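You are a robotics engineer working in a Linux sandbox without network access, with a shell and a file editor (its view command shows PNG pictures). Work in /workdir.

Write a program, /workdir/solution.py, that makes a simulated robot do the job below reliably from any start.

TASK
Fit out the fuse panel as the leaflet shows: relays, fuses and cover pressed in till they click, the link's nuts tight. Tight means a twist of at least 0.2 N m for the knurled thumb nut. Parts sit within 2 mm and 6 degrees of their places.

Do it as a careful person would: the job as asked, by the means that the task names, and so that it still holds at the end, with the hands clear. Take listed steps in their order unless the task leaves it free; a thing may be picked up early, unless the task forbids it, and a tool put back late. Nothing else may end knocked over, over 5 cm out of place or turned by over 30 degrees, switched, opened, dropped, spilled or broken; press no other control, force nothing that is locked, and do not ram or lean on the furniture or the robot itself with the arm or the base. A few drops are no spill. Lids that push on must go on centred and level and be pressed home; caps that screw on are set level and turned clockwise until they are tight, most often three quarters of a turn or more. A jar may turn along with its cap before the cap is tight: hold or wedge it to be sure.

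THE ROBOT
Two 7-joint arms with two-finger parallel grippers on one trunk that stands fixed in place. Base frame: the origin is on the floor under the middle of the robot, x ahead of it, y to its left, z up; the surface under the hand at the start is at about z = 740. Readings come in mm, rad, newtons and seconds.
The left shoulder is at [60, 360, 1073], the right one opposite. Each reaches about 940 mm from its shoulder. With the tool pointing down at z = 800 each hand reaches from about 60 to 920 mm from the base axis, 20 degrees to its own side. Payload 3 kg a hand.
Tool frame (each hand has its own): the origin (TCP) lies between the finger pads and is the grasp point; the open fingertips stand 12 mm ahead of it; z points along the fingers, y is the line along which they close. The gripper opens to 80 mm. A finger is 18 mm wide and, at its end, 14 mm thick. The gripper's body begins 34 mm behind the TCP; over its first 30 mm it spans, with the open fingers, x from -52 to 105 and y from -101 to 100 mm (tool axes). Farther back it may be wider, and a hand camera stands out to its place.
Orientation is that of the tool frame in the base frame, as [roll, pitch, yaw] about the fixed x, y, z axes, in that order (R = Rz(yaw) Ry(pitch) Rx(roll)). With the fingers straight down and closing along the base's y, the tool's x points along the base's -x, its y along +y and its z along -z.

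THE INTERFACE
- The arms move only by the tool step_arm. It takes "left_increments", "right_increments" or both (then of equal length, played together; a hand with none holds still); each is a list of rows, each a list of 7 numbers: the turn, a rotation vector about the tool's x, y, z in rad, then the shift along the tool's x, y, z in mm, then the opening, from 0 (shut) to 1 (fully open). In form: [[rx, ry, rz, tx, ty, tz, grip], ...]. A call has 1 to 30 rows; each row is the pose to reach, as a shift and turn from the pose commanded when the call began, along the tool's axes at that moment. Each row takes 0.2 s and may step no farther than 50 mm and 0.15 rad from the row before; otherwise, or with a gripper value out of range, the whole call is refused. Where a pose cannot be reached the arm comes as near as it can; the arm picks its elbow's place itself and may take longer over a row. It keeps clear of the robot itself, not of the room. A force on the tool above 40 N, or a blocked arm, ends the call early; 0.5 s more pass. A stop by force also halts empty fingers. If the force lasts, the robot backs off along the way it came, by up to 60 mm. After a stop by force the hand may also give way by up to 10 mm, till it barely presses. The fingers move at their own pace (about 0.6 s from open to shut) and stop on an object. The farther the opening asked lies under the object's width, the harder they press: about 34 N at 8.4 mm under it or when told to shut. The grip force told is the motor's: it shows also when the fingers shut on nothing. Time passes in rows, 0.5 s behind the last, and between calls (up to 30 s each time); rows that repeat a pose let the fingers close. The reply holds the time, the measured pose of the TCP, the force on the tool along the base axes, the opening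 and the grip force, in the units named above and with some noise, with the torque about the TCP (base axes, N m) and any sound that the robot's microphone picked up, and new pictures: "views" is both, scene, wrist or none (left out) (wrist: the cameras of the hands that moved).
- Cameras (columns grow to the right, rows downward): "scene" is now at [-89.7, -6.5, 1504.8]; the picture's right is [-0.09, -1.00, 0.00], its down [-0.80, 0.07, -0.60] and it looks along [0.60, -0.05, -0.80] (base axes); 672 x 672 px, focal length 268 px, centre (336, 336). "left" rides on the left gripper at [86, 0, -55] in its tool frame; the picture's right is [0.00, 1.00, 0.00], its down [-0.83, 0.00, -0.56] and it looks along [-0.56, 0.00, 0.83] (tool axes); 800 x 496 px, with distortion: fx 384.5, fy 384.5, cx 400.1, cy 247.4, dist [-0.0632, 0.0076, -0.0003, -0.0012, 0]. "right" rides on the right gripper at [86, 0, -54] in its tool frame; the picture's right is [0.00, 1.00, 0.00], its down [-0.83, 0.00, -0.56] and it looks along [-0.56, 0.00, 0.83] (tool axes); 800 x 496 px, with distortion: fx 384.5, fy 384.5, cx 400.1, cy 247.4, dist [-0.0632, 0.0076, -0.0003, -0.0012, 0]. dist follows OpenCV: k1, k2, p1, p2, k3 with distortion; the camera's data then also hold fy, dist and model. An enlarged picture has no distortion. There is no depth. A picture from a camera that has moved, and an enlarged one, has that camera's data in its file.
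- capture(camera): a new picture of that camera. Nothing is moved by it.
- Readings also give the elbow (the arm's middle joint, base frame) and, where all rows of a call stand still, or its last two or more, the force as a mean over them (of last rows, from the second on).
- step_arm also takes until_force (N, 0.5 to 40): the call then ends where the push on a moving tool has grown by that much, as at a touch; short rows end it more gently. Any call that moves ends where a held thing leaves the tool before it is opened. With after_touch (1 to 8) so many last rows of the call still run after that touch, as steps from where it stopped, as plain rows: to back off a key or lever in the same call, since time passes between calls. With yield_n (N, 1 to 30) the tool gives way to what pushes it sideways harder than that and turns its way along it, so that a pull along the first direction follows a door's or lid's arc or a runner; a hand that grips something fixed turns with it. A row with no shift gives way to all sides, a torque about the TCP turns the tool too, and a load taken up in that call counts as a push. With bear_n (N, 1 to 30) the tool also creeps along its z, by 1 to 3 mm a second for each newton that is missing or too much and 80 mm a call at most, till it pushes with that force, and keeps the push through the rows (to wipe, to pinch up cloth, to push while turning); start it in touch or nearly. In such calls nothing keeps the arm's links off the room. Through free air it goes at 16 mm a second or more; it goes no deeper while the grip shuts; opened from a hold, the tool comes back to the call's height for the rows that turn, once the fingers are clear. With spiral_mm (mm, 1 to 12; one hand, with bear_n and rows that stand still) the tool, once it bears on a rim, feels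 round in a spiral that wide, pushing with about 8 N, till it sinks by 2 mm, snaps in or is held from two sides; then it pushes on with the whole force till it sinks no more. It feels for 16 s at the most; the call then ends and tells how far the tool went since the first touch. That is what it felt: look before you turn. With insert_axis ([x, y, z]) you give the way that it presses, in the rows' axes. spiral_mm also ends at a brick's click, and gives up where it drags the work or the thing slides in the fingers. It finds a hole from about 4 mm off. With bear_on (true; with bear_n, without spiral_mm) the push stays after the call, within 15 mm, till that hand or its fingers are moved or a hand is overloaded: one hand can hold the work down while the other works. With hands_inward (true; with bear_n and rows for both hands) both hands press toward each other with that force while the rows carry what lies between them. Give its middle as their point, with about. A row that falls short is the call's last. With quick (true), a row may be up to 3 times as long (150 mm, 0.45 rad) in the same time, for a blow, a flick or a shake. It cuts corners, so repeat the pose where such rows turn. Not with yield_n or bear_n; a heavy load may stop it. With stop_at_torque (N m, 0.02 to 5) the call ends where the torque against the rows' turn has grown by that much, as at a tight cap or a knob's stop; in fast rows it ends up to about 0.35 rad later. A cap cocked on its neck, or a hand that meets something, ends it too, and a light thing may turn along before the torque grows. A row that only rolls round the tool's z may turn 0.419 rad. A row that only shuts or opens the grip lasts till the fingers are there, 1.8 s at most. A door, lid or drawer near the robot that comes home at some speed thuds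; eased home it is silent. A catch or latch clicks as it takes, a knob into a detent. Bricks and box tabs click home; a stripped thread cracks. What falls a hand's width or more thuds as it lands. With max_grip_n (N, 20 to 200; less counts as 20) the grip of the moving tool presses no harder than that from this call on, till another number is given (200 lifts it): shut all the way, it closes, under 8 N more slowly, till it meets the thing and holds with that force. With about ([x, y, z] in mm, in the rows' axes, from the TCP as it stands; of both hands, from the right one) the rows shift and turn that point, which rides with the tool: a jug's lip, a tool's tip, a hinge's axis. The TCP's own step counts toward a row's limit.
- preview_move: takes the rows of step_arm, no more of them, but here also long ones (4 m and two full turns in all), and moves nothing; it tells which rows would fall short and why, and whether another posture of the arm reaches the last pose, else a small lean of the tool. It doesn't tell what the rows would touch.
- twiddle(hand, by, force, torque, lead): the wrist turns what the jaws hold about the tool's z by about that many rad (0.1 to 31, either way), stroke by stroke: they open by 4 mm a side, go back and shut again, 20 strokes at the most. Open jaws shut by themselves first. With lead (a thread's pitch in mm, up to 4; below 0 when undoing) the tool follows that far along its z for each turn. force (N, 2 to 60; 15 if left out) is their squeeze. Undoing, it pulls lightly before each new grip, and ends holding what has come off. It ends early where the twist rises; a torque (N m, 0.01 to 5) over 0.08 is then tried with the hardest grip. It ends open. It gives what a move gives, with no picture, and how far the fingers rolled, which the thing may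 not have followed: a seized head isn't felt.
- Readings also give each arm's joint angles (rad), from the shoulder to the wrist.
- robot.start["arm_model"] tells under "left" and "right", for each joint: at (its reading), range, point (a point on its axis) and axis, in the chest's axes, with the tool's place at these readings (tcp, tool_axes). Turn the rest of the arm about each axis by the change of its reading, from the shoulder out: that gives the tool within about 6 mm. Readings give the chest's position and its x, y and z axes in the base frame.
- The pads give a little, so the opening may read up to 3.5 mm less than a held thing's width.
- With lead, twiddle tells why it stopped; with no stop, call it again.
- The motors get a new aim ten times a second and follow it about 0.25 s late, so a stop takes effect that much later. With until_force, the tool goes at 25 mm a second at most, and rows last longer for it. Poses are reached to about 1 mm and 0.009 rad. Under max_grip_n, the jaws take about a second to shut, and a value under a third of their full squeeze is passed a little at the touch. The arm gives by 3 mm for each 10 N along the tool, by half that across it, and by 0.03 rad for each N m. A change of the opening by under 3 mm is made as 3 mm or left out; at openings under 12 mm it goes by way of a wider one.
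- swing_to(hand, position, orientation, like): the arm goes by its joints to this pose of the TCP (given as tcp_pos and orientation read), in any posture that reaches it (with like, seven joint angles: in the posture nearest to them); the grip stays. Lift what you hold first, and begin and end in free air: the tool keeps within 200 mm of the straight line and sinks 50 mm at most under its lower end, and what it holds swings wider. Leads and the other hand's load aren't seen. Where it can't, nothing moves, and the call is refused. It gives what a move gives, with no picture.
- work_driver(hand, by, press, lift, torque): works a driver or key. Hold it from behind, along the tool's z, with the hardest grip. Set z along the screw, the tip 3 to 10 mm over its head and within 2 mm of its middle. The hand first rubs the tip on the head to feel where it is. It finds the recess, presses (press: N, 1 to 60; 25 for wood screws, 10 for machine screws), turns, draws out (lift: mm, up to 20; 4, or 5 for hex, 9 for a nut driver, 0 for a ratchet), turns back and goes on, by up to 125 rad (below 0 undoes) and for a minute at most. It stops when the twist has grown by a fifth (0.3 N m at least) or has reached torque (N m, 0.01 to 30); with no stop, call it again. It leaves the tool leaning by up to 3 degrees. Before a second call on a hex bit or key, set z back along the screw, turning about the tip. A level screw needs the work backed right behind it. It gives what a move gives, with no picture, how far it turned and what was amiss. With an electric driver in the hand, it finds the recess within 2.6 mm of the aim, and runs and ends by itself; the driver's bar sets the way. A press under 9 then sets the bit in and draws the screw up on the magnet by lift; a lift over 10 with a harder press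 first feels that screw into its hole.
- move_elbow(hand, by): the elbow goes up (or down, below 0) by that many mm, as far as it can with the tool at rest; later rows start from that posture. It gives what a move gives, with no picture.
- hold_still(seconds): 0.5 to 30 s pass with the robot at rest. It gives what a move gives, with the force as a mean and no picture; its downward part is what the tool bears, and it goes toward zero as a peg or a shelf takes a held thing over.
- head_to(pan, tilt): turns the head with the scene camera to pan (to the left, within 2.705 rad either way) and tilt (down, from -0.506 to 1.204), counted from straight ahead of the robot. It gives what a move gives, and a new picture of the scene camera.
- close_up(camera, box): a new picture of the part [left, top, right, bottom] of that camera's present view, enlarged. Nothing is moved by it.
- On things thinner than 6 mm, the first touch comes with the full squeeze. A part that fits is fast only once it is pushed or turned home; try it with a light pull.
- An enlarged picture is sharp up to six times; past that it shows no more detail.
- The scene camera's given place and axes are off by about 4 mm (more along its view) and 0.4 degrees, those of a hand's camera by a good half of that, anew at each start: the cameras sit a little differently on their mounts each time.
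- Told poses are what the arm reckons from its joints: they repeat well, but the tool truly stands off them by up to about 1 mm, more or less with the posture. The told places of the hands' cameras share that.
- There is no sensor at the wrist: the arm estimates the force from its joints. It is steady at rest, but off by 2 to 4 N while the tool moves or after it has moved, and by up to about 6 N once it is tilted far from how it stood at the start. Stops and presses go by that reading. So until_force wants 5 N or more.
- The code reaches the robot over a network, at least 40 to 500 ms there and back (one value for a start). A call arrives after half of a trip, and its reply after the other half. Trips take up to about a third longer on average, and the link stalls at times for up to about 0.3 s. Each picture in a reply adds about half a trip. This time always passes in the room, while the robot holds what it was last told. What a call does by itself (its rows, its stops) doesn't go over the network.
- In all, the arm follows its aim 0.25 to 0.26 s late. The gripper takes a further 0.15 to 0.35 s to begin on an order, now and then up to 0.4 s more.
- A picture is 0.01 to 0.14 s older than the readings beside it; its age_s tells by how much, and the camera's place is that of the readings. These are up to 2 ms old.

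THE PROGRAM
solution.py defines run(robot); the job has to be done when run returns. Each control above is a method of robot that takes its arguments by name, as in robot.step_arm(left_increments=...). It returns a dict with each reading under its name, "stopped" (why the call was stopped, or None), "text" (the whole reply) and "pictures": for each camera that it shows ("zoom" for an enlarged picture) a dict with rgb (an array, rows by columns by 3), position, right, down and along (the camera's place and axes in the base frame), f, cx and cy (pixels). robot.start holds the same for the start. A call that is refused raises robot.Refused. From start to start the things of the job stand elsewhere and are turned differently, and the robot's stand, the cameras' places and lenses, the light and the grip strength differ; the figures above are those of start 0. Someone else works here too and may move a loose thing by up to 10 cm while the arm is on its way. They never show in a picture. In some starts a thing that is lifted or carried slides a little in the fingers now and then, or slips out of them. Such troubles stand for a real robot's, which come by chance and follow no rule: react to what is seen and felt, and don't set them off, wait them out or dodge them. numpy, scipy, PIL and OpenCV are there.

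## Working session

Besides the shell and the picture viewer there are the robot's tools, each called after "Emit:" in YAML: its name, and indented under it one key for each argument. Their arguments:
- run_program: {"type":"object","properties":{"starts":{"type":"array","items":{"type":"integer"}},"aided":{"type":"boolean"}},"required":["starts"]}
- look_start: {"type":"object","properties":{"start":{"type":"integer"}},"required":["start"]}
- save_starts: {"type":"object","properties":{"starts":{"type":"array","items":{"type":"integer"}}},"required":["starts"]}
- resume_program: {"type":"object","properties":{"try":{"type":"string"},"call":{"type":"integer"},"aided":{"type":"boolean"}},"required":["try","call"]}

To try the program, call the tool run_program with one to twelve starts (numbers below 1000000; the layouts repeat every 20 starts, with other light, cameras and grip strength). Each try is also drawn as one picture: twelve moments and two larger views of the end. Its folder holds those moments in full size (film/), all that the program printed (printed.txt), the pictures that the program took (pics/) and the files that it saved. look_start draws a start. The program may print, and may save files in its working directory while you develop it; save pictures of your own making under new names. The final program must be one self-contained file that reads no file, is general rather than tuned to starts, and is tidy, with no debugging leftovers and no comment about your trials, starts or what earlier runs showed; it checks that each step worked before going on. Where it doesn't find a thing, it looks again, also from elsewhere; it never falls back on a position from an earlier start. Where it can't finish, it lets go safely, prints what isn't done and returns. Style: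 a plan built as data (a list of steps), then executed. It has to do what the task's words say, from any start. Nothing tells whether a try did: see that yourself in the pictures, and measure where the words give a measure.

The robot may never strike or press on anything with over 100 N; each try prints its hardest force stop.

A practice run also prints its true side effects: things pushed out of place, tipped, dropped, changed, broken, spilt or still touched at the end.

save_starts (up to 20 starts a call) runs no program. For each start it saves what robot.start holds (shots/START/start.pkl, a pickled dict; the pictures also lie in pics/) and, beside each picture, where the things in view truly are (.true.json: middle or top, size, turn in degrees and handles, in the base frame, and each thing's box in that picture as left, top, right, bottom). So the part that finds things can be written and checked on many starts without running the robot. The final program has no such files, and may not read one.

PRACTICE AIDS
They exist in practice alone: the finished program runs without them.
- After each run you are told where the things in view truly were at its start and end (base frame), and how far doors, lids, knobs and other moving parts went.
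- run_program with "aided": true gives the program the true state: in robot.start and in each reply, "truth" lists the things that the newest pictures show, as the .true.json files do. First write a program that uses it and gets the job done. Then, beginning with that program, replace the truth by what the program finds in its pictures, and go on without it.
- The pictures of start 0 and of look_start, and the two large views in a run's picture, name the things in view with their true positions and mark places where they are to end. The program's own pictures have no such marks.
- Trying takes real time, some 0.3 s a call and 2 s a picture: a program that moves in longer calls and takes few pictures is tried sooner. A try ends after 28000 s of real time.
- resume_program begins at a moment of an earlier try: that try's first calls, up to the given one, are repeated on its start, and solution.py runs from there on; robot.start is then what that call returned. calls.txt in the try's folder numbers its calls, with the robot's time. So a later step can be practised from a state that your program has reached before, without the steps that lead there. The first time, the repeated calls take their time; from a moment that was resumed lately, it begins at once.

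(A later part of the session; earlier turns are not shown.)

```bash
cd /workdir && cat src/h_grasp.py src/i_handle.py
```

```text
# ---------------------------------------------------------------- choosing grips

# Every choice is the one of least cost. A cost of BARRED or more rules a choice out.
Grasp = namedtuple('Grasp', 'cost arm part handle genes tool opening joints')
RELEASE = 3.5  # how far each finger opens to let go
TAKING = 5.0  # how far each finger of the hand that takes a part over keeps from it
HANDOVER_COST, DETOUR_COST, LONG_DETOUR_COST = 1.5, 4.0, 7.0


def penalty(value, good, least, weight=1.0):
    """Nothing for a good value, more and more toward the least that will do, and BARRED under that."""
    short = (good - value) / (good - least)
    return weight * np.maximum(short, 0) ** 2 + BARRED * (short > 1)


def tilt_of(tools):
    return np.arccos(np.clip(-tools[..., 2, 2], -1, 1))


def lowered(boxes):
    """Touching something from above does little harm, so the fingers may come closer that way."""
    return boxes.at(shift(z=-1.5))


class Errand:
    """What it costs to bring a part to its seat from any grip on it."""

    def __init__(self, cell, kind, seat):
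        self.cell, self.kind, self.seat = cell, kind, seat
        self.seats = cell.panel @ seat @ kind.twins
        self.things = lowered(cell.obstacles().near(self.seats[0, :3, 3], 300))
        self.finals = {arm: self.final_grips(arm) for arm in cell.arms}

    def fitting(self, arm, handle, grips):
        """The cost of fitting the part with each grip, for each of the seat's twins."""
        cost = np.full((len(grips), len(self.seats)), 2.0 * BARRED)
        tilt = tilt_of(grips)
        grip_cost = (penalty(-tilt, 0, -max(self.kind.tilts) - 0.09, 1.5) + penalty(handle.contact(grips), 130, 45, 1.5)
                     + handle.cost)
        if handle.round:
            grip_cost += penalty(-np.abs(inverse(grips)[:, 0, 3]), 0, -1.3)
        possible = np.nonzero((grip_cost < BARRED) & bool(handle.overlaps))[0]
        if len(possible):
            tools = (self.seats[None] @ grips[possible, None]).reshape(-1, 4, 4)
            gap = hand_boxes(handle.width, RELEASE).gaps(self.things, tools, far=5).min(1)
            reach = np.minimum(*(arm.chain.spare_reach(raised(tools, z)) for z in (0, 50)))
            cost[possible] = grip_cost[possible, None] + (penalty(gap, 4, 1) + penalty(reach, 30, 0, 1.5)).reshape(
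                len(possible), -1)
        return cost

    def best_seat(self, arm, handle, grip):
        """The cost of fitting the part with this grip, the twin to use, and the arm's posture there."""
        joints, cost = arm.postures(self.seats @ grip)
        cost += self.fitting(arm, handle, grip[None])[0]
        return cost.min(), cost.argmin(), joints[cost.argmin()]

    def final_grips(self, arm):
        """The grips from above: (cost of fitting the part, handle, grip), the cheapest first."""
        found = []
        for handle in self.kind.handles:
            if handle.overlaps:
                grips = handle.from_above(self.kind.tilts)
                if handle.round:
                    grips = self.kind.twins[:, None] @ grips[:1]
                grips = grips.reshape(-1, 4, 4)
                cost = self.fitting(arm, handle, grips)
                within = cost < BARRED
                if within.any():
                    cost[within] += arm.postures((self.seats[None] @ grips[:, None])[within])[1]
                found += [(value, handle, grip) for value, grip in zip(cost.min(1), grips)]
        return sorted(found, key=lambda final: final[0])

    def handover(self, handle, grips, final, backs=(0,)):
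        """The cost of taking the part with a final grip from a hand that holds it with these grips."""
        _, theirs, grip = final
        taker = hand_boxes(theirs.width, TAKING).at(grip)
        giver = hand_boxes(handle.width, RELEASE)
        pairs = [(back, 0) for back in backs] + [(0, back) for back in backs[1:]]
        gap = np.min([giver.gaps(taker.at(grip @ shift(z=-b) @ inverse(grip)), backed(grips, a), far=5).min(1)
                      for a, b in pairs], axis=0)
        angle = np.arccos(np.clip(grips[:, :3, 2] @ grip[:3, 2], -1, 1))
        return HANDOVER_COST + penalty(gap, 5, 1.5, 1.5) + penalty(angle, 1.4, 0.95) + 0.3 * ramp(angle, 2.3, PI)

    def takeovers(self, arm):
        """The final grips worth offering to this arm, each with what remains to be paid after it."""
        able = [final for final in self.finals[arm] if final[0] < BARRED]
        if able or not np.array_equal(self.kind.rests[0], Z):
            return able[:24]
        return [(DETOUR_COST, handle, grip) for _, handle, grip in self.finals[arm] if tilt_of(grip) < 0.3][:12]

    def standing(self, handle, grips):
        """The cost of standing the part upright on the bench with these grips, and taking it anew."""
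        foot = self.kind.shape.solid.corners()[:, 2].min()
        above = apply(grips, hand_boxes(handle.width, RELEASE).corners())[..., 2].min(1) - foot
        return DETOUR_COST + penalty(above, 8, 1) + tilt_of(grips) + BARRED * (self.kind.rests[0][2] < 1)

    def onward(self, arm, handle, grips):
        """The cost of the rest of the way, once the part is held with these grips."""
        cost = np.minimum(self.fitting(arm, handle, grips).min(1), self.standing(handle, grips).clip(0, LONG_DETOUR_COST))
        for final in self.takeovers(arm.other):
            open_to = cost > final[0] + HANDOVER_COST
            if open_to.any():
                cost[open_to] = np.minimum(cost[open_to], final[0] + self.handover(handle, grips[open_to], final))
        return cost


class GraspSearch:
    """Breeds ways to pick a part up by one of its handles.

    A way's genes are: the tilt about the closing line, the shifts along the tool's x and z, the turn
    about a round handle, which side the camera is on, two small turns and a shift away from the
    square grip, and the room between each finger and the part.
    """
    SPREAD = np.array([0.25, 2.5, 2.5, 0.3, 0, 0.07, 0.07, 0.8, 1.0])

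    def __init__(self, errand, arm, part, handle):
        self.errand, self.arm, self.part, self.handle = errand, arm, part, handle
        near = errand.cell.obstacles(but=part).near(part.pose[:3, 3], 330)
        self.things = lowered(near + handle.avoid.at(part.pose))
        self.own = part.solid()

    def first_genes(self, count):
        size = max(self.handle.face)
        genes = DICE.uniform([-PI, -size - 4, -size - 12, -PI, 0, 0, 0, 0, 2],
                             [PI, size + 4, size + 2, PI, 2, 0, 0, 0, 7], (count, 9))
        genes[:, 3] *= self.handle.round
        genes[:, 4] = genes[:, 4] // 1
        genes[:, 5:7] = DICE.normal(0, 0.15, (count, 2)) * (DICE.random((count, 1)) < 0.4)
        return genes

    def offspring(self, parents, count, scale):
        genes = parents[DICE.integers(len(parents), size=count)]
        genes = genes + DICE.normal(size=genes.shape) * self.SPREAD * scale * (DICE.random(genes.shape) < 0.5)
        genes[:, 5:8] *= DICE.random((count, 3)) > 0.15
        genes[:, 3] *= self.handle.round
        genes[:, 8] = genes[:, 8].clip(1.5, 8)
        return np.r_[parents, genes]

    def poses(self, genes):
        """The square grips in the part's frame, and the poses that the tool really takes."""
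        tilt, x, z, spin, flip, lean, twist, y, _ = genes.T
        grips = turns(spin, Z) @ self.handle.frame @ turns(tilt, Y) @ shift(x, 0, z) @ turns(flip * PI, Z)
        return grips, self.part.pose @ grips @ shift(0, y, 6) @ turns(lean, X) @ turns(twist, Z) @ shift(z=-6)

    def room(self, tools, openings):
        """How far the hand keeps from other things on its way in, and the open fingers from the part."""
        pads = [tools @ way @ shift(y=y / 2) for way in (np.eye(4), HALF_TURN) for y in (openings, self.handle.width)]
        one = finger()
        gaps = [one.gaps(self.things, p, far=5) for p in pads]
        gaps += [one[:1].gaps(self.things, backed(p, 15), far=5) for p in pads[::2]]
        gaps += [HAND_BODY.gaps(self.things + self.own, backed(tools, by), far=8) - 3 for by in (0, STANDOFF)]
        return np.hstack(gaps).min(1), np.hstack([one.gaps(self.own, p, far=5) for p in pads[::2]]).min(1)

    def rank(self, genes, keep):
        """The best of these genes with their costs and postures; the dearer tests are run on the better ones only."""
        arm, handle = self.arm, self.handle
        grips, tools = self.poses(genes)
        hold = penalty(handle.contact(inverse(self.part.pose) @ tools), 110, 28, 2.5)
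        cost = (handle.cost + hold + penalty(-tilt_of(tools), 0, -1.15, 1.5)
                + penalty(arm.chain.spare_reach(tools), 30, 0, 1.5)
                + penalty(-length(genes[:, 5:7]), 0, -0.45, 8) + penalty(-np.abs(genes[:, 7]), 0, -4, 3))
        for tool in self.part.mishaps:
            cost += 3 * ramp(length(rotation_vector(inverse(tool) @ tools)), 0.5, 0.1)
        chosen = np.nonzero(cost < BARRED)[0][:1500]
        if len(chosen):
            others, own = self.room(tools[chosen], handle.width + 2 * genes[chosen, 8])
            cost[chosen] += penalty(others, 4.5, 1.2, 3) + penalty(own, 4.5, 1.2, 2)
            chosen = chosen[cost[chosen] < BARRED]
            # A small hold leaves room for the other hand, so that alone does not sieve a way out.
            chosen = chosen[np.argsort((cost - hold)[chosen] * (chosen >= keep))[:9 * keep]]
        if len(chosen):
            cost[chosen] += self.errand.onward(arm, handle, grips[chosen])
            chosen = chosen[np.argsort(cost[chosen])[:2 * keep]]
            joints, strain = arm.postures(tools[chosen])
            cost[chosen] += strain
            best = np.argsort(cost[chosen])[:keep]
            return [Grasp(cost[k], arm, self.part, handle, genes[k], tools[k], handle.width + 2 * genes[k, 8], q)
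                    for k, q in zip(chosen[best], joints[best])]
        return []

    def breed(self, grasps, scales):
        for scale in scales:
            if grasps:
                grasps = self.rank(self.offspring(np.array([grasp.genes for grasp in grasps]), 250, scale), 20)
        return grasps


def best_grasp(errand, parts):
    """The cheapest way to pick up one of these parts, or None."""
    lines = []
    for part, arm in itertools.product(parts, errand.cell.arms):
        for handle in part.kind.handles:
            search = GraspSearch(errand, arm, part, handle)
            lines.append((search, search.breed(search.rank(search.first_genes(12000), 30), [1.2])))
    for count, scales in ((5, (1.0, 0.7)), (2, (0.6, 0.4, 0.25))):
        lines = sorted((line for line in lines if line[1]), key=lambda line: line[1][0].cost)[:count]
        lines = [(search, search.breed(grasps, scales)) for search, grasps in lines]
    return min((grasps[0] for _, grasps in lines if grasps[0].cost < BARRED), key=lambda grasp: grasp.cost, default=None)


# ---------------------------------------------------------------- picking up, handing over, putting down

TOUCH = 7.0  # the force at which a guarded move ends
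BACKS = (0, 15, 30, STANDOFF)


def sight(arm, part, expected, screens, freedom):
    """Where the hand's camera sees a part that should be close to a pose; None if it is not there."""
    shape = part.kind.shape
    pictures = [arm.camera.picture_of_part(shape, expected, 15)]
    seen, = fit(shape, expected, pictures, screens, part.tint, COARSE[1:] + (0.35,), freedom, slop=0.01)
    if seen.amount < PLAIN_TO_SEE:
        return expected
    distance, angle = apart(seen.pose, expected)
    return seen.pose if seen.support > 0.35 and distance < 5 and angle < 0.15 else None


def close_in(arm, part, handle, target):
    """From the standoff, move in along the fingers and shut them on the part."""
    opening = arm.opening
    if not (arm.glide(backed(target, 27), until_force=TOUCH) and arm.glide(target, until_force=TOUCH)):
        arm.glide(backed(arm.aim, 0.8))
    if apart(arm.tool, target)[0] < 3.5:
        arm.set_fingers(SHUT)
        if EMPTY < arm.gap < handle.width + 2.5:
            return
        arm.set_fingers(opening)
    arm.glide(backed(arm.aim, STANDOFF))
    raise Setback(f'the {arm.name} hand did not get hold of the {part}')


def let_go(arm):
    arm.load = None
    arm.set_fingers(arm.gap + 1 + 2 * RELEASE)
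    arm.glide(backed(arm.aim, STANDOFF))


def pick_up(errand, grasp):
    """Check the part's place, grip it and lift it."""
    cell, part = errand.cell, grasp.part
    inspect(grasp.arm, part)
    again = GraspSearch(errand, grasp.arm, part, grasp.handle).breed([grasp], (0.6, 0.4, 0.25))
    grasp = again[0] if again and again[0].cost < grasp.cost + 1 else best_grasp(errand, [part])
    if grasp is None:
        raise Setback(f'there is no way to grip the {part}')
    arm = grasp.arm
    part.mishaps.append(grasp.tool)
    arm.other.park()
    arm.set_fingers(grasp.opening)
    arm.travel(backed(grasp.tool, STANDOFF), grasp.joints)
    seen = sight(arm, part, part.pose, cell.screens(but=part), (2, 2, 0.1, 0.004, 0.004, 0.01))
    if seen is None:
        raise Setback(f'the {part} has moved')
    target = shift(*(seen - part.pose)[:3, 3]) @ grasp.tool
    close_in(arm, part, grasp.handle, target)
    arm.load, arm.handle, arm.grip = part, grasp.handle, grasp.handle.squared(inverse(seen) @ arm.tool)
    part.pose, part.mishaps = None, []
    arm.glide(raised(arm.aim, 55), step=11)


def meetings(giver, grip):
    """Where both hands can hold the load at once: its pose and the two postures, the best first."""
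    cell, count = giver.cell, 4000
    spots = cell.hub() + DICE.uniform(-1, 1, (count, 3)) * (70, 120, 70)
    poses = pose(Rotation.from_quat(DICE.normal(size=(count, 4))).as_matrix(), spots)
    hands = ((giver, giver.grip), (giver.other, grip))
    cost = penalty(cell.inland(spots), 110, 50) + 0.004 * (spots[:, 2] - BENCH_HEIGHT)
    for arm, hold in hands:
        tools = poses @ hold
        cost += (penalty(-tilt_of(tools), -0.8, -2.0) + penalty(-arm.side * tools[:, 1, 2], 0.6, -0.2)
                 + penalty(arm.chain.spare_reach(tools), 80, 20))
    chosen, joints = np.argsort(cost)[:120], []
    poses, cost, things = poses[chosen], cost[chosen], cell.obstacles()
    for arm, hold in hands:
        room = np.min([hand_boxes(45).gaps(things, backed(poses @ hold, by)).min(1) for by in (0, STANDOFF)], axis=0)
        there, strain = arm.postures(poses @ hold)
        cost += penalty(room, 30, 18) + strain + arm.postures(backed(poses @ hold, STANDOFF))[1]
        joints.append(there)
    balls = [arm.chain.balls(there) for (arm, _), there in zip(hands, joints)]
    cost += penalty(ball_gaps(*balls, giver.chain.ball_radius), 90, 30, 2)
    return [(poses[k], joints[0][k], joints[1][k]) for k in np.argsort(cost)[:5] if cost[k] < BARRED]


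def hand_over(errand, giver, final):
    """Hold the part out, and take it with the other hand."""
    taker, part, (_, handle, grip) = giver.other, giver.load, final
    taker.park()
    taker.set_fingers(handle.width + 2 * TAKING)
    for place, givers, takers in meetings(giver, grip):
        with suppress(NoWay):
            giver.travel(place @ giver.grip, givers)
            examine_load(giver)
            if giver.handle is None or errand.handover(giver.handle, giver.grip[None], final, BACKS)[0] >= BARRED:
                raise Setback(f'the {part} has slid in the fingers')
            taker.travel(backed(giver.load_pose() @ grip, STANDOFF), takers)
            break
    else:
        raise NoWay('the hands find no place to meet')
    seen = sight(taker, part, giver.load_pose(), Boxes(), (3, 3, 3, 0.02, 0.02, 0.02))
    if seen is None:
        raise Setback(f'the {part} is not where it was held out')
    close_in(taker, part, handle, seen @ grip)
    taker.load, taker.handle, taker.grip = part, handle, handle.squared(inverse(seen) @ taker.tool)
    let_go(giver)
    giver.park()


def resting_places(arm):
    """Where and how the load can be put down: cost, its pose, how far it would drop, and the arm's posture."""
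    cell, kind = arm.cell, arm.load.kind
    hand, things = hand_boxes(arm.gap + 1, RELEASE), cell.obstacles()
    spots = tiles(cell.bench, (-180, -150, -120), range(-200, 321, 40)) - 12 * Z
    above = things[things.corners()[:, 2].reshape(-1, 8).max(1) > cell.bench[2, 3] + 2]
    spot_cost = penalty(above.distance(spots + 5 * Z) - min(kind.shape.size, 40), 50, 8, 2)
    for one in cell.arms:
        spot_cost += penalty(one.chain.spare_reach(shift(*spots.T) @ pointing_down()), 60, -200, 4)
    found = []
    for up, extra in [(up, 2.5 * (up[2] < 1 == kind.rests[0][2])) for up in kind.rests] + [(-arm.grip[:3, 2], 6.0)]:
        lying = turn_onto(up, Z)
        foot = kind.shape.solid.at(lying).corners()[:, 2].min()
        drop = max(0.0, foot + 1.0 - hand.at(lying @ arm.grip).corners()[:, 2].min())
        if drop > 15:
            continue
        best = np.argsort(spot_cost)[:8]
        poses = (shift(*(spots[best] + (drop - foot) * Z).T)[:, None] @ turns(np.arange(12) * PI / 6, Z) @ lying).reshape(-1, 4, 4)
        joints, cost = arm.postures(poses @ arm.grip)
        room = (hand.at(arm.grip) + kind.shape.solid).gaps(above, poses).min(1)
        cost += np.repeat(spot_cost[best], 12) + penalty(room, 30, 8) + extra + 0.7 * drop + tilt_of(lying @ arm.grip)
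        found += [(cost[k], poses[k], drop, joints[k]) for k in np.argsort(cost)[:3] if cost[k] < BARRED]
    return sorted(found, key=lambda place: place[0])


def put_down(arm):
    """Set the load down on a free part of the bench."""
    part = arm.load
    arm.other.park()
    for _, place, drop, joints in resting_places(arm):
        with suppress(NoWay):
            arm.travel(raised(place, 40) @ arm.grip, joints)
            break
    else:
        raise NoWay(f'there is no place to put the {part} down')
    arm.glide(raised(place, -3) @ arm.grip, until_force=6)
    arm.glide(raised(arm.aim, 0.6))
    part.pose = arm.cell.rested(part.kind, raised(arm.load_pose(), -drop))
    let_go(arm)


def move_on(errand, arm):
    """With a part in the hand: True if it can be fitted as it is held; else pass it on, or put it down."""
    examine_load(arm)
    routes = []
    if arm.handle is not None:
        grips = arm.grip[None]
        routes = [(final[0] + errand.handover(arm.handle, grips, final, BACKS)[0], final)
                  for final in errand.takeovers(arm.other)]
        routes.append((errand.best_seat(arm, arm.handle, arm.grip)[0] - 1, None))
    limit = min(LONG_DETOUR_COST + 2, errand.standing(arm.handle, arm.grip[None])[0] + 1) if routes else 0
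    for cost, final in sorted(routes, key=lambda route: route[0])[:4]:
        if cost < limit:
            if final is None:
                return True
            with suppress(NoWay):
                hand_over(errand, arm, final)
                return False
    put_down(arm)
    return False
```

```bash
cd /workdir && cat src/j_fit.py src/k_plan.py; sed -n 1,45p src/d_chain.py; cat ed.py lg.sh fs.py sv.py t9.py
```

```text
# ---------------------------------------------------------------- fitting the parts

HOME = 2.4  # a part that stands no higher than this over its seat is home


def measure_panel(arm, centre):
    """Measure where the panel is, by a picture of its surroundings of a point."""
    cell = arm.cell
    pictures = [arm.camera.picture_of(centre, 70)]
    screens = cell.screens_for(PANEL)
    if arm.load:
        screens += arm.load.kind.shape.opaque.at(arm.load_pose())
    guesses = [cell.panel @ shift(x, y) for x, y in ((0, 0), (4, 0), (-4, 0), (0, 4), (0, -4))]
    seen = fit(PANEL, guesses, pictures, screens, windows=COARSE + (0.35,), freedom=SLIGHTLY, slop=0.01)[0]
    if seen.support < 0.3:
        cell.moved.add(PANEL)
        raise Setback('the panel is not where it was')
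    cell.set_panel(shift(*centre) @ levelled(inverse(shift(*centre)) @ seen.pose))
    return pictures


def lower_into_seat(errand, arm):
    """Line the load up over its seat and lower it until it is in its opening."""
    cell, kind, part = errand.cell, errand.kind, arm.load
    _, twin, joints = errand.best_seat(arm, arm.handle, arm.grip)
    seat = errand.seat @ kind.twins[twin]

    def tool_at(height):
        return raised(cell.panel @ seat, height) @ arm.grip

    def height():
        return (arm.load_pose() - cell.panel @ seat)[2, 3]

    arm.other.park()
    arm.travel(tool_at(kind.hover + 18), joints)
    for _ in range(4):
        handle = arm.handle
        examine_load(arm)
        if arm.handle is not handle or errand.fitting(arm, handle, arm.grip[None])[0, twin] >= BARRED:
            raise Setback(f'the {part} has slid in the fingers')
        measure_panel(arm, (cell.panel @ seat)[:3, 3])
        distance, angle = apart(arm.tool, tool_at(kind.hover))
        if distance < 2 and angle < 0.03:
            break
        arm.glide(tool_at(kind.hover), until_force=TOUCH)
    arm.glide(tool_at(kind.hover - 3), until_force=TOUCH)
    arm.glide(tool_at(-2), step=4, until_force=TOUCH)
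    clicked = False
    for force, circle in ((kind.push, 0), (0.6 * kind.push, 1.0), (kind.push, 0), (0.6 * kind.push, 1.8), (kind.push, 0)):
        clicked |= arm.bear(max(force, 3), circle)
        if clicked or height() < kind.entered:
            return clicked
    arm.bear(1)
    arm.glide(tool_at(kind.hover + 18))
    raise Setback(f'the {part} does not go in')


def press(arm, clicked=False):
    """Push down, harder and harder, until there is a click."""
    for force in (22, 30, 30):
        clicked = clicked or arm.bear(force)
    arm.bear(1)
    return clicked


def leave(arm, clicked):
    """The part lies where it belongs, and needs no push."""
    arm.bear(1)


def shut_fingers_on(cell, part):
    """Bring a pair of shut fingertips down on the middle of a fitted part; returns the arm."""
    top = part.pose @ shift(z=part.kind.body[2])
    ways = [(tilt, top @ pointing_down(yaw, tilt) @ shift(z=-FINGERTIP)) for yaw in (PI / 2, -PI / 2) for tilt in LEANS]
    tools, tilts = np.array([tool for _, tool in ways]), np.abs([tilt for tilt, _ in ways])
    costs = {arm: arm.postures(tools)[1] + 3 * tilts for arm in cell.arms}
    arm = min(costs, key=lambda arm: costs[arm].min())
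    tool = tools[costs[arm].argmin()]
    arm.other.park()
    arm.set_fingers(SHUT)
    arm.travel(raised(tool, 40))
    before = cell.panel
    measure_panel(arm, top[:3, 3])
    arm.glide(raised(cell.panel @ inverse(before) @ tool, -3), until_force=TOUCH)
    return arm


def press_again(cell, part):
    arm = shut_fingers_on(cell, part)
    press(arm)
    arm.glide(raised(arm.tool, STANDOFF))
    return arm


def tighten(arm, clicked):
    """Run a nut down until it is tight; True if it is."""
    arm.load = None
    for _ in range(6):
        reply = arm.cell.call('twiddle', hand=arm.name, by=25, force=15, torque=0.3, lead=1.0)
        if 'torque asked for' in (reply['stopped'] or ''):
            return True
    return False


def height_over_seat(arm, part):
    """By a picture: how far a fitted part stands over its seat; None if it is not in it."""
    cell, shape = arm.cell, part.kind.shape
    measure_panel(arm, part.pose[:3, 3])
    pictures = [arm.camera.picture_of_part(shape, raised(part.pose, 4), 12)]
    seen = fit(shape, [raised(part.pose, z) for z in (0, 3, 6, 9)], pictures, cell.screens(but=part), part.tint,
               COARSE[2:], (0.05, 0.05, 6, 0.01, 0.01, 0.01), slop=0.2)[0]
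    return (seen.pose - part.pose)[2, 3] if seen.support > 0.3 else None


# ---------------------------------------------------------------- the plan

class Job:
    """One part to be fitted into one seat of the panel."""

    def __init__(self, kind, colour, place, height):
        self.kind, self.colour, self.seat = kind, colour, shift(*place, height)
        self.part, self.done, self.rounds = None, False, 0

    def __str__(self):
        return f'{self.colour} {self.kind.name} at ({self.seat[0, 3]:.0f}, {self.seat[1, 3]:.0f}) on the panel'


Step = namedtuple('Step', 'name fasten jobs')


def make_plan():
    """The leaflet's steps, in its order."""
    def jobs(kind, colours, spots, height):
        return [Job(kind, colour, place, height) for colour, place in zip(colours, spots)]

    return [
        Step('plug in the relays', press, jobs(RELAY_KIND, ('black', 'blue', 'grey'), RELAY_PLACES, 33.5)),
        Step('plug in the first fuses', press, jobs(FUSE_KIND, ('green', 'yellow', 'red'), FUSE_PLACES[:3], 33.0)),
        Step('plug in the other fuses', press, jobs(FUSE_KIND, ('yellow', 'orange', 'green'), FUSE_PLACES[3:], 33.0)),
        Step('lay the link on its studs', leave, jobs(LINK_KIND, ('red',), [(0, -88)], 29.0)),
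        Step('tighten the nuts', tighten, jobs(NUT_KIND, ('black', 'black'), STUD_PLACES, 41.0)),
        Step('press on the cover', press, jobs(COVER_KIND, ('clear',), [(-28, 36)], 33.5)),
    ]


def fetch(errand, job):
    """Pick up a part for the job; False if that is better left till later."""
    cell = errand.cell
    parts = [part for part in cell.parts if part.kind is job.kind and part.colour == job.colour and part.seat is None]
    if all(part.pose is None for part in parts):
        look_for(cell, parts[0])
    grasp = best_grasp(errand, [part for part in parts if part.pose is not None])
    if grasp is None or (grasp.cost > 6 and job.rounds == 0):
        return False
    pick_up(errand, grasp)
    return True


def install(errand, arm, job, fasten):
    """Fit the part that the hand holds, and see whether it is home."""
    cell, part = errand.cell, arm.load
    fasten(arm, lower_into_seat(errand, arm))
    job.part, part.seat = part, job.seat
    cell.set_panel(cell.panel)
    let_go(arm)
    for again in range(3):
        height = height_over_seat(arm, part)
        if height is None:
            part.lose(part.pose[:3, 3])
            raise Setback(f'the {part} is not in its seat')
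        if height < HOME or fasten is not press:
            break
        arm = press_again(cell, part)
    job.done = True


def work_on(cell, job, fasten):
    """One round of work on a job."""
    setbacks = 0
    for _ in range(14):
        try:
            relocate(cell)
            errand = Errand(cell, job.kind, job.seat)
            arm = next((arm for arm in cell.arms if arm.load), None)
            if arm is None:
                if not fetch(errand, job):
                    return
            elif move_on(errand, arm):
                return install(errand, arm, job, fasten)
        except Setback as setback:
            print(f'{job}: {setback}')
            setbacks += 1
            if setbacks > 4:
                return


def run(robot):
    plan = make_plan()
    cell = Cell(robot, [Part(job.kind, job.colour) for step in plan for job in step.jobs])
    survey(cell)
    for step in plan:
        for _ in range(3):
            for job in step.jobs:
                if not job.done:
                    work_on(cell, job, step.fasten)
                    job.rounds += 1
                    for arm in cell.arms:
                        if arm.load:
                            put_down(arm)
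    for arm in cell.arms:
        arm.park()
# ---------------------------------------------------------------- the arms' geometry

HAND_BODY = Boxes.spanning(
    [(-20, 20), (-104, 103), (-112, -34)],
    [(-52, -28), (-32, 32), (-83, -45)],
    [(-45, 45), (-45, 45), (-170, -110)],
    [(15, 72), (-72, 72), (-152, -110)],
    [(30, 82), (-7, 7), (-98, -70)],
) + Boxes(shift(93, 0, -66) @ turn(-0.594 * Y), (13.5, 14, 13.5))
FINGERTIP = 12.0


def finger(stroke=0.0):
    """A pad and its slanting shank, in a frame on the pad's face; wider by the stroke that they make."""
    shank = Boxes(shift(0, 14.5 + stroke / 2, -19) @ turn(0.46 * X), (10.5, 6.5 + stroke / 2, 16))
    return Boxes.spanning([(-8.8, 8.8), (0, 14.6 + stroke), (-5.5, FINGERTIP)]) + shank


def fingers(opening, stroke=0.0):
    one = finger(stroke).at(shift(y=opening / 2))
    return one + one.at(HALF_TURN)


def hand_boxes(opening, stroke=0.0):
    return fingers(opening, stroke) + HAND_BODY


class Chain:
    """One arm's kinematics, and balls that enclose its links."""

    def __init__(self, model, chest):
        self.zero = np.array(model['at'])
        self.low, self.high = np.array(model['range']).T
        self.points = apply(chest, model['point'])
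        self.axes = unit(np.array(model['axis']) @ chest[:3, :3].T)
        self.tool = chest @ pose(np.array(model['tool_axes']).T, model['tcp'])
        shoulder, _, upper, elbow, wrist, _, flange = self.points
        a = self.axes * np.sign(self.axes[0, 2])
        back = -a[4] * np.sign(a[4] @ (wrist - elbow))
        up = -self.tool[:3, 2]
        balls = [(1, (shoulder + upper) / 2, 70), (2, upper, 62), (2, elbow + 55 * a[3], 62),
                 (3, elbow - 55 * a[3], 62), (3, wrist + 325 * back, 62), (4, wrist + 260 * back, 62),
                 (4, wrist + 200 * back + 20 * a[5], 62), (4, wrist + 140 * back + 70 * a[5], 42),
                 (4, wrist + 70 * back + 85 * a[5], 42), (4, wrist + 78 * a[5], 58), (4, wrist + 25 * a[5], 58),
                 (5, wrist - 5 * a[5], 54), (5, self.tool[:3, 3] + 240 * up, 54), (5, self.tool[:3, 3] + 190 * up, 54)]
def sub(f,a,b,n=1):
    f='/workdir/'+f;s=open(f).read();assert a in s,(f,a);open(f,'w').write(s.replace(a,b) if n==0 else s.replace(a,b,n))
def cut(f,a,b,new=''):
    """replace from the start of a up to (not including) b"""
    f='/workdir/'+f;s=open(f).read();i=s.index(a);j=s.index(b,i+1) if b else len(s);open(f,'w').write(s[:i]+new+s[j:])
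#!/bin/bash
awk -v a=$2 -v b=$3 '$1>=a && $1<=b' /workdir/runs/$1/log.txt | grep -v "\. swing_to [a-z]* {}.*gap [0-9.]*$" | grep -v "  > \(examine\|measure\|sight\|close_in\|best\|insp\)" | grep -v "${4:-zzzz}" | awk '{$2="";$1=$1};1' | sed "s/step_arm //;s/'until_force'/uf/;s/'bear_n'/bear/;s/{} //;s/\[ /[/g" | cut -c1-200
import sys,glob,cv2,numpy as np
d=glob.glob(f'runs/{sys.argv[1]}*')[0];want=[]
for t in sys.argv[2].split(','):
    a=t.split('-');want+=list(range(int(a[0]),int(a[-1])+1))
f=[x for x in sorted(glob.glob(d+'/fit_*.jpg')+glob.glob(d+'/*/fit_*.jpg')) if int(x.split('fit_')[1][:4]) in want]
n=int(sys.argv[3]) if len(sys.argv)>3 else 3
w=min(800,1500//n);h=w*5//8;ims=[]
for x in f:
    im=cv2.imread(x);s=min(w/im.shape[1],h/im.shape[0]);im=cv2.resize(im,None,fx=s,fy=s,interpolation=cv2.INTER_AREA);o=np.zeros((h,w,3),'u1');o[:im.shape[0],:im.shape[1]]=im[:h,:w]
    cv2.putText(o,x.split('/')[-1][4:-4],(3,15),0,0.5,(0,0,255),1);ims.append(o)
while len(ims)%n: ims.append(ims[0]*0)
cv2.imwrite('v/a.png',np.vstack([np.hstack(ims[i:i+n]) for i in range(0,len(ims),n)]))
# dev: load sources and survey data
import glob,cv2;cv2.setNumThreads(1)
exec(''.join(open(f).read() for f in sorted(glob.glob('/workdir/src/*.py'))))
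exec(open('/workdir/dbg.py').read())
def survey(k):
    f=[x for x in sorted(glob.glob(f'/workdir/runs/01[56]_start{k}/survey.pkl'))][-1]
    d=pickle.load(open(f,'rb'))
    L={n:Lens() for n in('left','right','scene')}
    for n in('left','right'):
        d['fingers',n]['pictures']=[unplain(p,L[n]) for p in d['fingers',n]['pictures']]
    for key,n in(('scene0','scene'),('scene','scene'),('left','left'),('right','right'),('mid','right')):
        d[key]=[unplain(p,L[n]) for p in d[key]]
    d['lens']=L
    return d
import os
_s=survey
def survey(k):
    d=_s(k);f=f'/workdir/v/lens{k}.pkl'
    if not os.path.exists(f):
        pickle.dump({n:seat_error(d['fingers',n]['pictures'],d['fingers',n]['mount'],d['fingers',n]['gap']) for n in('left','right')},open(f,'wb'))
    for n,e in pickle.load(open(f,'rb')).items(): d['lens'][n].error=e
    return d
def true_of(d,name): return [t for t in d['truth'] if name in t['name']]
_s2=survey
def survey(k):
    d=_s2(k)
    d['lens']['left'].learn_cast(d['left']);d['lens']['right'].learn_cast(d['right']);d['lens']['scene'].learn_cast(d['scene'])
    return d
def all_parts():
    return [Part(RELAY_KIND,x) for x in('black','blue','grey')]+[Part(FUSE_KIND,x) for x in('green','yellow','red','yellow','orange','green')]+[Part(LINK_KIND,'red'),Part(NUT_KIND,'black'),Part(NUT_KIND,'black'),Part(COVER_KIND,'clear')]
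def world(k):
    c=Cell.__new__(Cell);c.parts=all_parts();W=pickle.load(open(f'/workdir/v/world{k}.pkl','rb'))
    for n in('bench','panel','rack','board','leaflet'): setattr(c,n,W[n])
    for p,q in zip(c.parts,W['parts']): p.pose=q
    return c
class FakeRobot:
    class Refused(Exception): pass
    def __init__(s,k): s.start=pickle.load(open(f'/workdir/shots/{k}/start.pkl','rb'))
def full_world(k):
    w=world(k);c=Cell(FakeRobot(k),w.parts)
    for n in('bench','panel','rack','board','leaflet'): setattr(c,n,getattr(w,n))
    for a in c.arms:
        a.joints=a.postures([a.parking])[0][0];a.tool=a.parking
    return c
SEATS=[shift(x,y,33.5) for x,y in RELAY_PLACES]+[shift(x,y,32.2) for x,y in FUSE_PLACES]+[shift(0,-88,29)]+[shift(x,y,41) for x,y in STUD_PLACES]+[shift(-28,36,33.5)]
exec(open('sv.py').read())
for k in map(int,sys.argv[1:]):
    c=full_world(k);t=time.time();out=[]
    for part,seat in zip(c.parts,SEATS):
        if part.pose is None: out.append('lost');continue
        e=Errand(c,part.kind,seat);g=best_grasp(e,[part])
        if g is None: out.append(f'NONE({part})')
        else:
            s=GraspSearch(e,g.arm,part,g.handle);gr,_=s.poses(g.genes[None]);on=e.onward(g.arm,g.handle,gr)[0];di=e.fitting(g.arm,g.handle,gr).min()
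            o,w=s.room(g.tool[None],np.array([g.opening]))
            out.append(f"{part.colour[:3]}{part.kind.name[0].upper()}:{g.arm.name[0]}{part.kind.handles.index(g.handle)} {'D' if di==on else 'H' if on<DETOUR_COST else 'x' if on<LONG_DETOUR_COST else 'XX'}{on:.1f}+{g.cost-on:.1f}"+(f"[gap{o[0]:.1f}/{w[0]:.1f} a{g.handle.contact(inverse(part.pose)@g.tool):.0f} t{tilt_of(g.tool):.1f} l{length(g.genes[5:7]):.2f}]" if g.cost-on>2 else ''))
        part.seat=seat;c.set_panel(c.panel)
    print(k,*out,f'{time.time()-t:.0f}s');sys.stdout.flush()
```

```bash
cd /workdir && for d in runs/017_start0 runs/018_start7 runs/018_start8; do echo == $d; grep -c "> pick_up" $d/log.txt; grep -c "> hand_over" $d/log.txt; grep -B3 "left the tool" $d/log.txt | awk '{$1=$1};1' | cut -c1-170 | grep -v "^--" | tail -32; done
```

```text
== runs/017_start0
5
2
== runs/018_start7
1
1
129 254 = hNone in tool[ 1.5 -0.7 37.1] up[0.63, 0.18, -0.76] gap27.3 sup0.58/49 terr[ 7.2 2. -7. ]
129 254 !! black relay at (48, 84) on the panel: the black relay has slid in the fingers
129 254 > put_down right
130 257 . step_arm right {'until_force': 20} [776.3 -5.7 812.8] F [-0.7 -0.8 -0.8] gap 0.0 stopped in row 1 (right hand): the held thing left the tool; the commanded pose
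== runs/018_start8
35
16
1383 2542 = h2 in tool[ 0.4 -5.5 10.6] up[0.0, -1.0, -0.01] gap33.3 sup0.86/66 terr[-0.7 0.9 -0.7]
1383 2542 > hand_over right cost0.3 h0 tilt0.25
1384 2544 . step_arm left {} [ 350.1 450. 1050.6] F [-0.4 2.7 -0.1] gap 39.2
1385 2550 . swing_to right {} [494.2 -66.7 870.5] F [-0.8 2.7 -0.1] gap 0.0 stopped (right hand): the held thing left the tool; the commanded pose is now the measured one
1593 3118 > examine_load right
1594 3118 = h0 in tool[-2. -0.8 5.5] up[0.11, 0.01, -0.99] gap24.6 sup0.68/49 terr[ 0.4 -1. -2.1]
1594 3118 > put_down right
1595 3121 . swing_to right {} [ 523.9 -334.5 822. ] F [-1.3 1.5 1.9] gap 0.0 stopped (right hand): the held thing left the tool; the commanded pose is now the measured on
```

```bash
cd /workdir && sed -n 45,125p src/d_chain.py; cat t8.py; cat dbg.py
```

```text
                 (5, wrist - 5 * a[5], 54), (5, self.tool[:3, 3] + 240 * up, 54), (5, self.tool[:3, 3] + 190 * up, 54)]
        self.ball_link, self.ball_centre, self.ball_radius = map(np.array, zip(*balls))
        self.shoulder, self.wrist = shoulder, apply(inverse(self.tool), wrist)
        stretched = np.where(np.arange(7) == 3, 0.62, self.zero)
        self.span = length(apply(self.links(stretched)[0, 4], wrist) - shoulder)

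    def spare_reach(self, tools):
        """By how much the arm is longer than these tool poses need."""
        shoulder = apply(inverse(tools), self.shoulder[None])[..., 0, :]
        return self.span - np.hypot(length(shoulder[..., :2]) - length(self.wrist[:2]), shoulder[..., 2] - self.wrist[2])

    def links(self, q):
        """How each link has moved from the model's posture: (n, 7, 4, 4)."""
        q = np.atleast_2d(q)
        r = Rotation.from_rotvec(((q - self.zero)[..., None] * self.axes).reshape(-1, 3))
        r = r.as_matrix().reshape(len(q), 7, 3, 3)
        out = pose(r, self.points - (r @ self.points[..., None])[..., 0])
        for k in range(1, 7):
            out[:, k] = out[:, k - 1] @ out[:, k]
        return out

    def tools(self, q):
        return self.links(q)[:, 6] @ self.tool

    def balls(self, q):
        moved = self.links(q)[:, self.ball_link]
        return (moved[..., :3, :3] @ self.ball_centre[..., None])[..., 0] + moved[..., :3, 3]

    def slack(self, q):
        """How far a posture is from the joints' limits and from the stretched arm."""
        return np.minimum(np.minimum(q - self.low, self.high - q).min(-1), q[..., 3] - 0.5)

    def solve(self, targets, seeds, swivel=None, rounds=30):
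        """Postures near the seeds that reach the targets, and which of them do.

        With swivel, the elbow leans that far to the left of the upright plane through the arm.
        """
        q = np.array(seeds, float)
        for _ in range(rounds):
            links = self.links(q)
            tool = links[:, 6] @ self.tool
            axes = (links[..., :3, :3] @ self.axes[..., None])[..., 0]
            points = (links[..., :3, :3] @ self.points[..., None])[..., 0] + links[..., :3, 3]
            error = np.c_[(targets[:, :3, 3] - tool[:, :3, 3]) / 300, rotation_vector(targets @ inverse(tool))]
            rates = np.concatenate([np.cross(axes, tool[:, None, :3, 3] - points) / 300, axes], axis=2)
            miss = np.linalg.norm(error, axis=1)
            if miss.max() < 2e-4:
                break
            if swivel is not None:
                line = unit(points[:, 4] - points[:, 0])
                left = unit(np.cross(Z, line))
                normal = left * np.cos(swivel)[:, None] - np.cross(line, left) * np.sin(swivel)[:, None]
                upper = np.cross(axes[:, 3], normal)
                error = np.c_[error, 0.4 * (upper * line).sum(1)]
                about = (axes * line[:, None]).sum(2) * (np.arange(7) < 3)
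                rates = np.concatenate([rates, 0.4 * about[..., None]], axis=2)
            damping = (1e-4 + 0.05 * miss ** 2)[:, None, None] * np.eye(error.shape[1])
            step = (rates @ np.linalg.solve(np.swapaxes(rates, 1, 2) @ rates + damping, error[..., None]))[..., 0]
            q += step * np.minimum(1, 0.5 / (np.abs(step).max(1, keepdims=True) + 1e-9))
            q[:, 3] = np.maximum(q[:, 3], 0.5)
        middle = (self.low + self.high) / 2
        return (q - middle + PI) % (2 * PI) - PI + middle, miss < 3e-3

    def postures(self, targets, swivels=(0.0, 0.35, -0.35, 0.75, -0.75)):
        """For each target, one posture for each swivel: (targets, swivels, 7), and which are usable."""
        targets = np.repeat(np.reshape(targets, (-1, 4, 4)), len(swivels), axis=0)
        out = targets[:, :3, 3] - 200 * targets[:, :3, 2] - self.points[0]
        seeds = np.tile([0.0, 0.4, 0.0, 1.8, 0.0, 1.1, 0.0], (len(targets), 1))
        seeds[:, 0] = np.arctan2(out[:, 1], out[:, 0]) * np.sign(self.axes[0, 2])
        links = self.links(seeds)
        axis = links[:, 6, :3, :3] @ self.axes[6]
        have, want = (links[:, 6] @ self.tool)[:, :3, 1], targets[:, :3, 1]
        seeds[:, 6] = np.arctan2((np.cross(have, want) * axis).sum(1), (have * want).sum(1))
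        q, reached = self.solve(targets, seeds, np.tile(swivels, len(targets) // len(swivels)))
        usable = reached & (self.slack(q) > 0.1)
        return q.reshape(-1, len(swivels), 7), usable.reshape(-1, len(swivels))


exec(open('sv.py').read())
LOG=[]
def DEBUG(*a): LOG.append(a)
OFF={'fuse':6.35,'relay':5.5,'thumb nut':6,'battery link':1.5,'cover':0}
def fake(k):
    d=survey(k)
    c=Cell.__new__(Cell)
    c.parts=[Part(RELAY_KIND,x) for x in('black','blue','grey')]+[Part(FUSE_KIND,x) for x in('green','yellow','red','yellow','orange','green')]+[Part(LINK_KIND,'red'),Part(NUT_KIND,'black'),Part(NUT_KIND,'black'),Part(COVER_KIND,'clear')]
    c.bench=c.panel=c.rack=c.board=c.leaflet=None
    return d,c
for k in map(int,sys.argv[1:]):
    d,c=fake(k);t=time.time();LOG.clear()
    c.spot_panel(d['scene0']);c.find_panel(d['mid'])
    p=d['scene0'][0];p.lens.error=inverse(p.told)@shift(*(c.panel-c.bench)[:2,3])@p.told
    c.bench=c.panel
    c.rack=c.find_board(RACK,1,d['left']);c.board=c.find_board(BOARD,-1,d['right'])
    c.find_leaflet(d['scene0']+d['left']+d['right']+d['mid'])
    T=true_of(d,'leaflet')[0];print(k,'leaflet',apply(c.leaflet,(96.5,0,0))[:2]-T['centre'][:2],f"{np.degrees(heading(c.leaflet))-90-T['yaw']:.1f}",f'{time.time()-t:.0f}s',end=' ')
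    c.pick_out(c.parts[:9],d['left']+d['mid'],((-235,230),(60,440)))
    c.pick_out(c.parts[9:],d['right']+d['mid'],((-235,230),(-440,-60)))
    bad=False
    for part in c.parts:
        if part.pose is None: print('MISSING',part,end=' ');bad=True;continue
        T=[x for x in true_of(d,part.kind.name) if part.kind not in(FUSE_KIND,RELAY_KIND) or part.colour in x['name']]
        T=[x for x in T if 'board' not in x['name'] and 'panel' not in x['name']]
        if not T: print('?',end=' ');continue
        cen=apply(part.pose,(0,0,-OFF[part.kind.name]));x=min(T,key=lambda x:np.linalg.norm(cen-x['centre']));e=np.linalg.norm(cen-x['centre']+Z*1.3)
        print(f'{e:.1f}'+('!'+str(part) if e>2.5 else ''),end=' ');bad|=e>2.5
    print(f'{time.time()-t:.0f}s',len(LOG),'minsup',min([l[4] for l in LOG if len(l)>4 and l[4]>0.55]),'cover',[l[1:] for l in LOG if l[0]=='cover'])
    if bad:
        for l in LOG:
            if len(l)>4 and l[4]<0.68: print('   ',*l)
    pickle.dump(dict(bench=c.bench,panel=c.panel,rack=c.rack,board=c.board,leaflet=c.leaflet,parts=[p.pose for p in c.parts]),open(f'v/world{k}.pkl','wb'))
    sys.stdout.flush()
import pickle,json,glob,time,sys
np.set_printoptions(precision=2,suppress=True,linewidth=170)
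def overlay(picture,items,gamma=0.75,screens=Boxes()):
    im=(255*(picture.rgb[...,::-1]/255.)**gamma).astype('u1').copy()
    for k,(shape,p) in enumerate(items):
        line=outline(shape,np.array(p)[None],picture,screens)
        for u in line.pixels: cv2.circle(im,tuple((u*16).round().astype(int)),14,[(0,0,255),(255,0,255),(0,255,0),(255,255,0)][k%4],-1,cv2.LINE_AA,4)
    return im
def sheet(ims,n=2,w=750,name='v/a.png'):
    h=w*5//8 if any(i.shape[0]!=i.shape[1] for i in ims) else w;out=[]
    for im in ims:
        s=min(w/im.shape[1],h/im.shape[0]);im=cv2.resize(im,None,fx=s,fy=s,interpolation=cv2.INTER_AREA);o=np.zeros((h,w,3),'u1');o[:im.shape[0],:im.shape[1]]=im[:h,:w];out.append(o)
    while len(out)%n: out.append(out[0]*0)
    cv2.imwrite(name,np.vstack([np.hstack(out[i:i+n]) for i in range(0,len(out),n)]))
def label(im,t):
    im=im.copy();cv2.putText(im,str(t),(3,int(im.shape[1]/25)),0,im.shape[1]/700,(0,0,255),max(1,im.shape[1]//400));return im
def unplain(d,lens):
    t=d['told'];return Picture(dict(rgb=d['rgb'],right=t[:3,0],down=t[:3,1],along=t[:3,2],position=t[:3,3],f=d['f'],cx=d['centre'][0],cy=d['centre'][1]),lens,Boxes(*d['boxes']))
def crops(ps,items,c,r=30,size=260,screens=Boxes()):
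    out=[]
    for p in ps:
        if not p.shows(c): continue
        u,dep=p.project(c);s=size/(2*r*p.f/dep);M=np.array([[s,0,size/2-s*u[0]],[0,s,size/2-s*u[1]]])
        im=cv2.warpAffine((255*(p.rgb[...,::-1]/255.)**0.6).astype('u1'),M,(size,size),flags=cv2.INTER_CUBIC)
        for k,(shape,q) in enumerate(items):
            for v in outline(shape,np.array(q)[None],p,screens).pixels: cv2.circle(im,tuple(((M@np.r_[v,1])*16).round().astype(int)),14,[(0,0,255),(255,0,255),(0,255,0),(255,255,0)][k%4],-1,cv2.LINE_AA,4)
        out.append(im)
    return out
```

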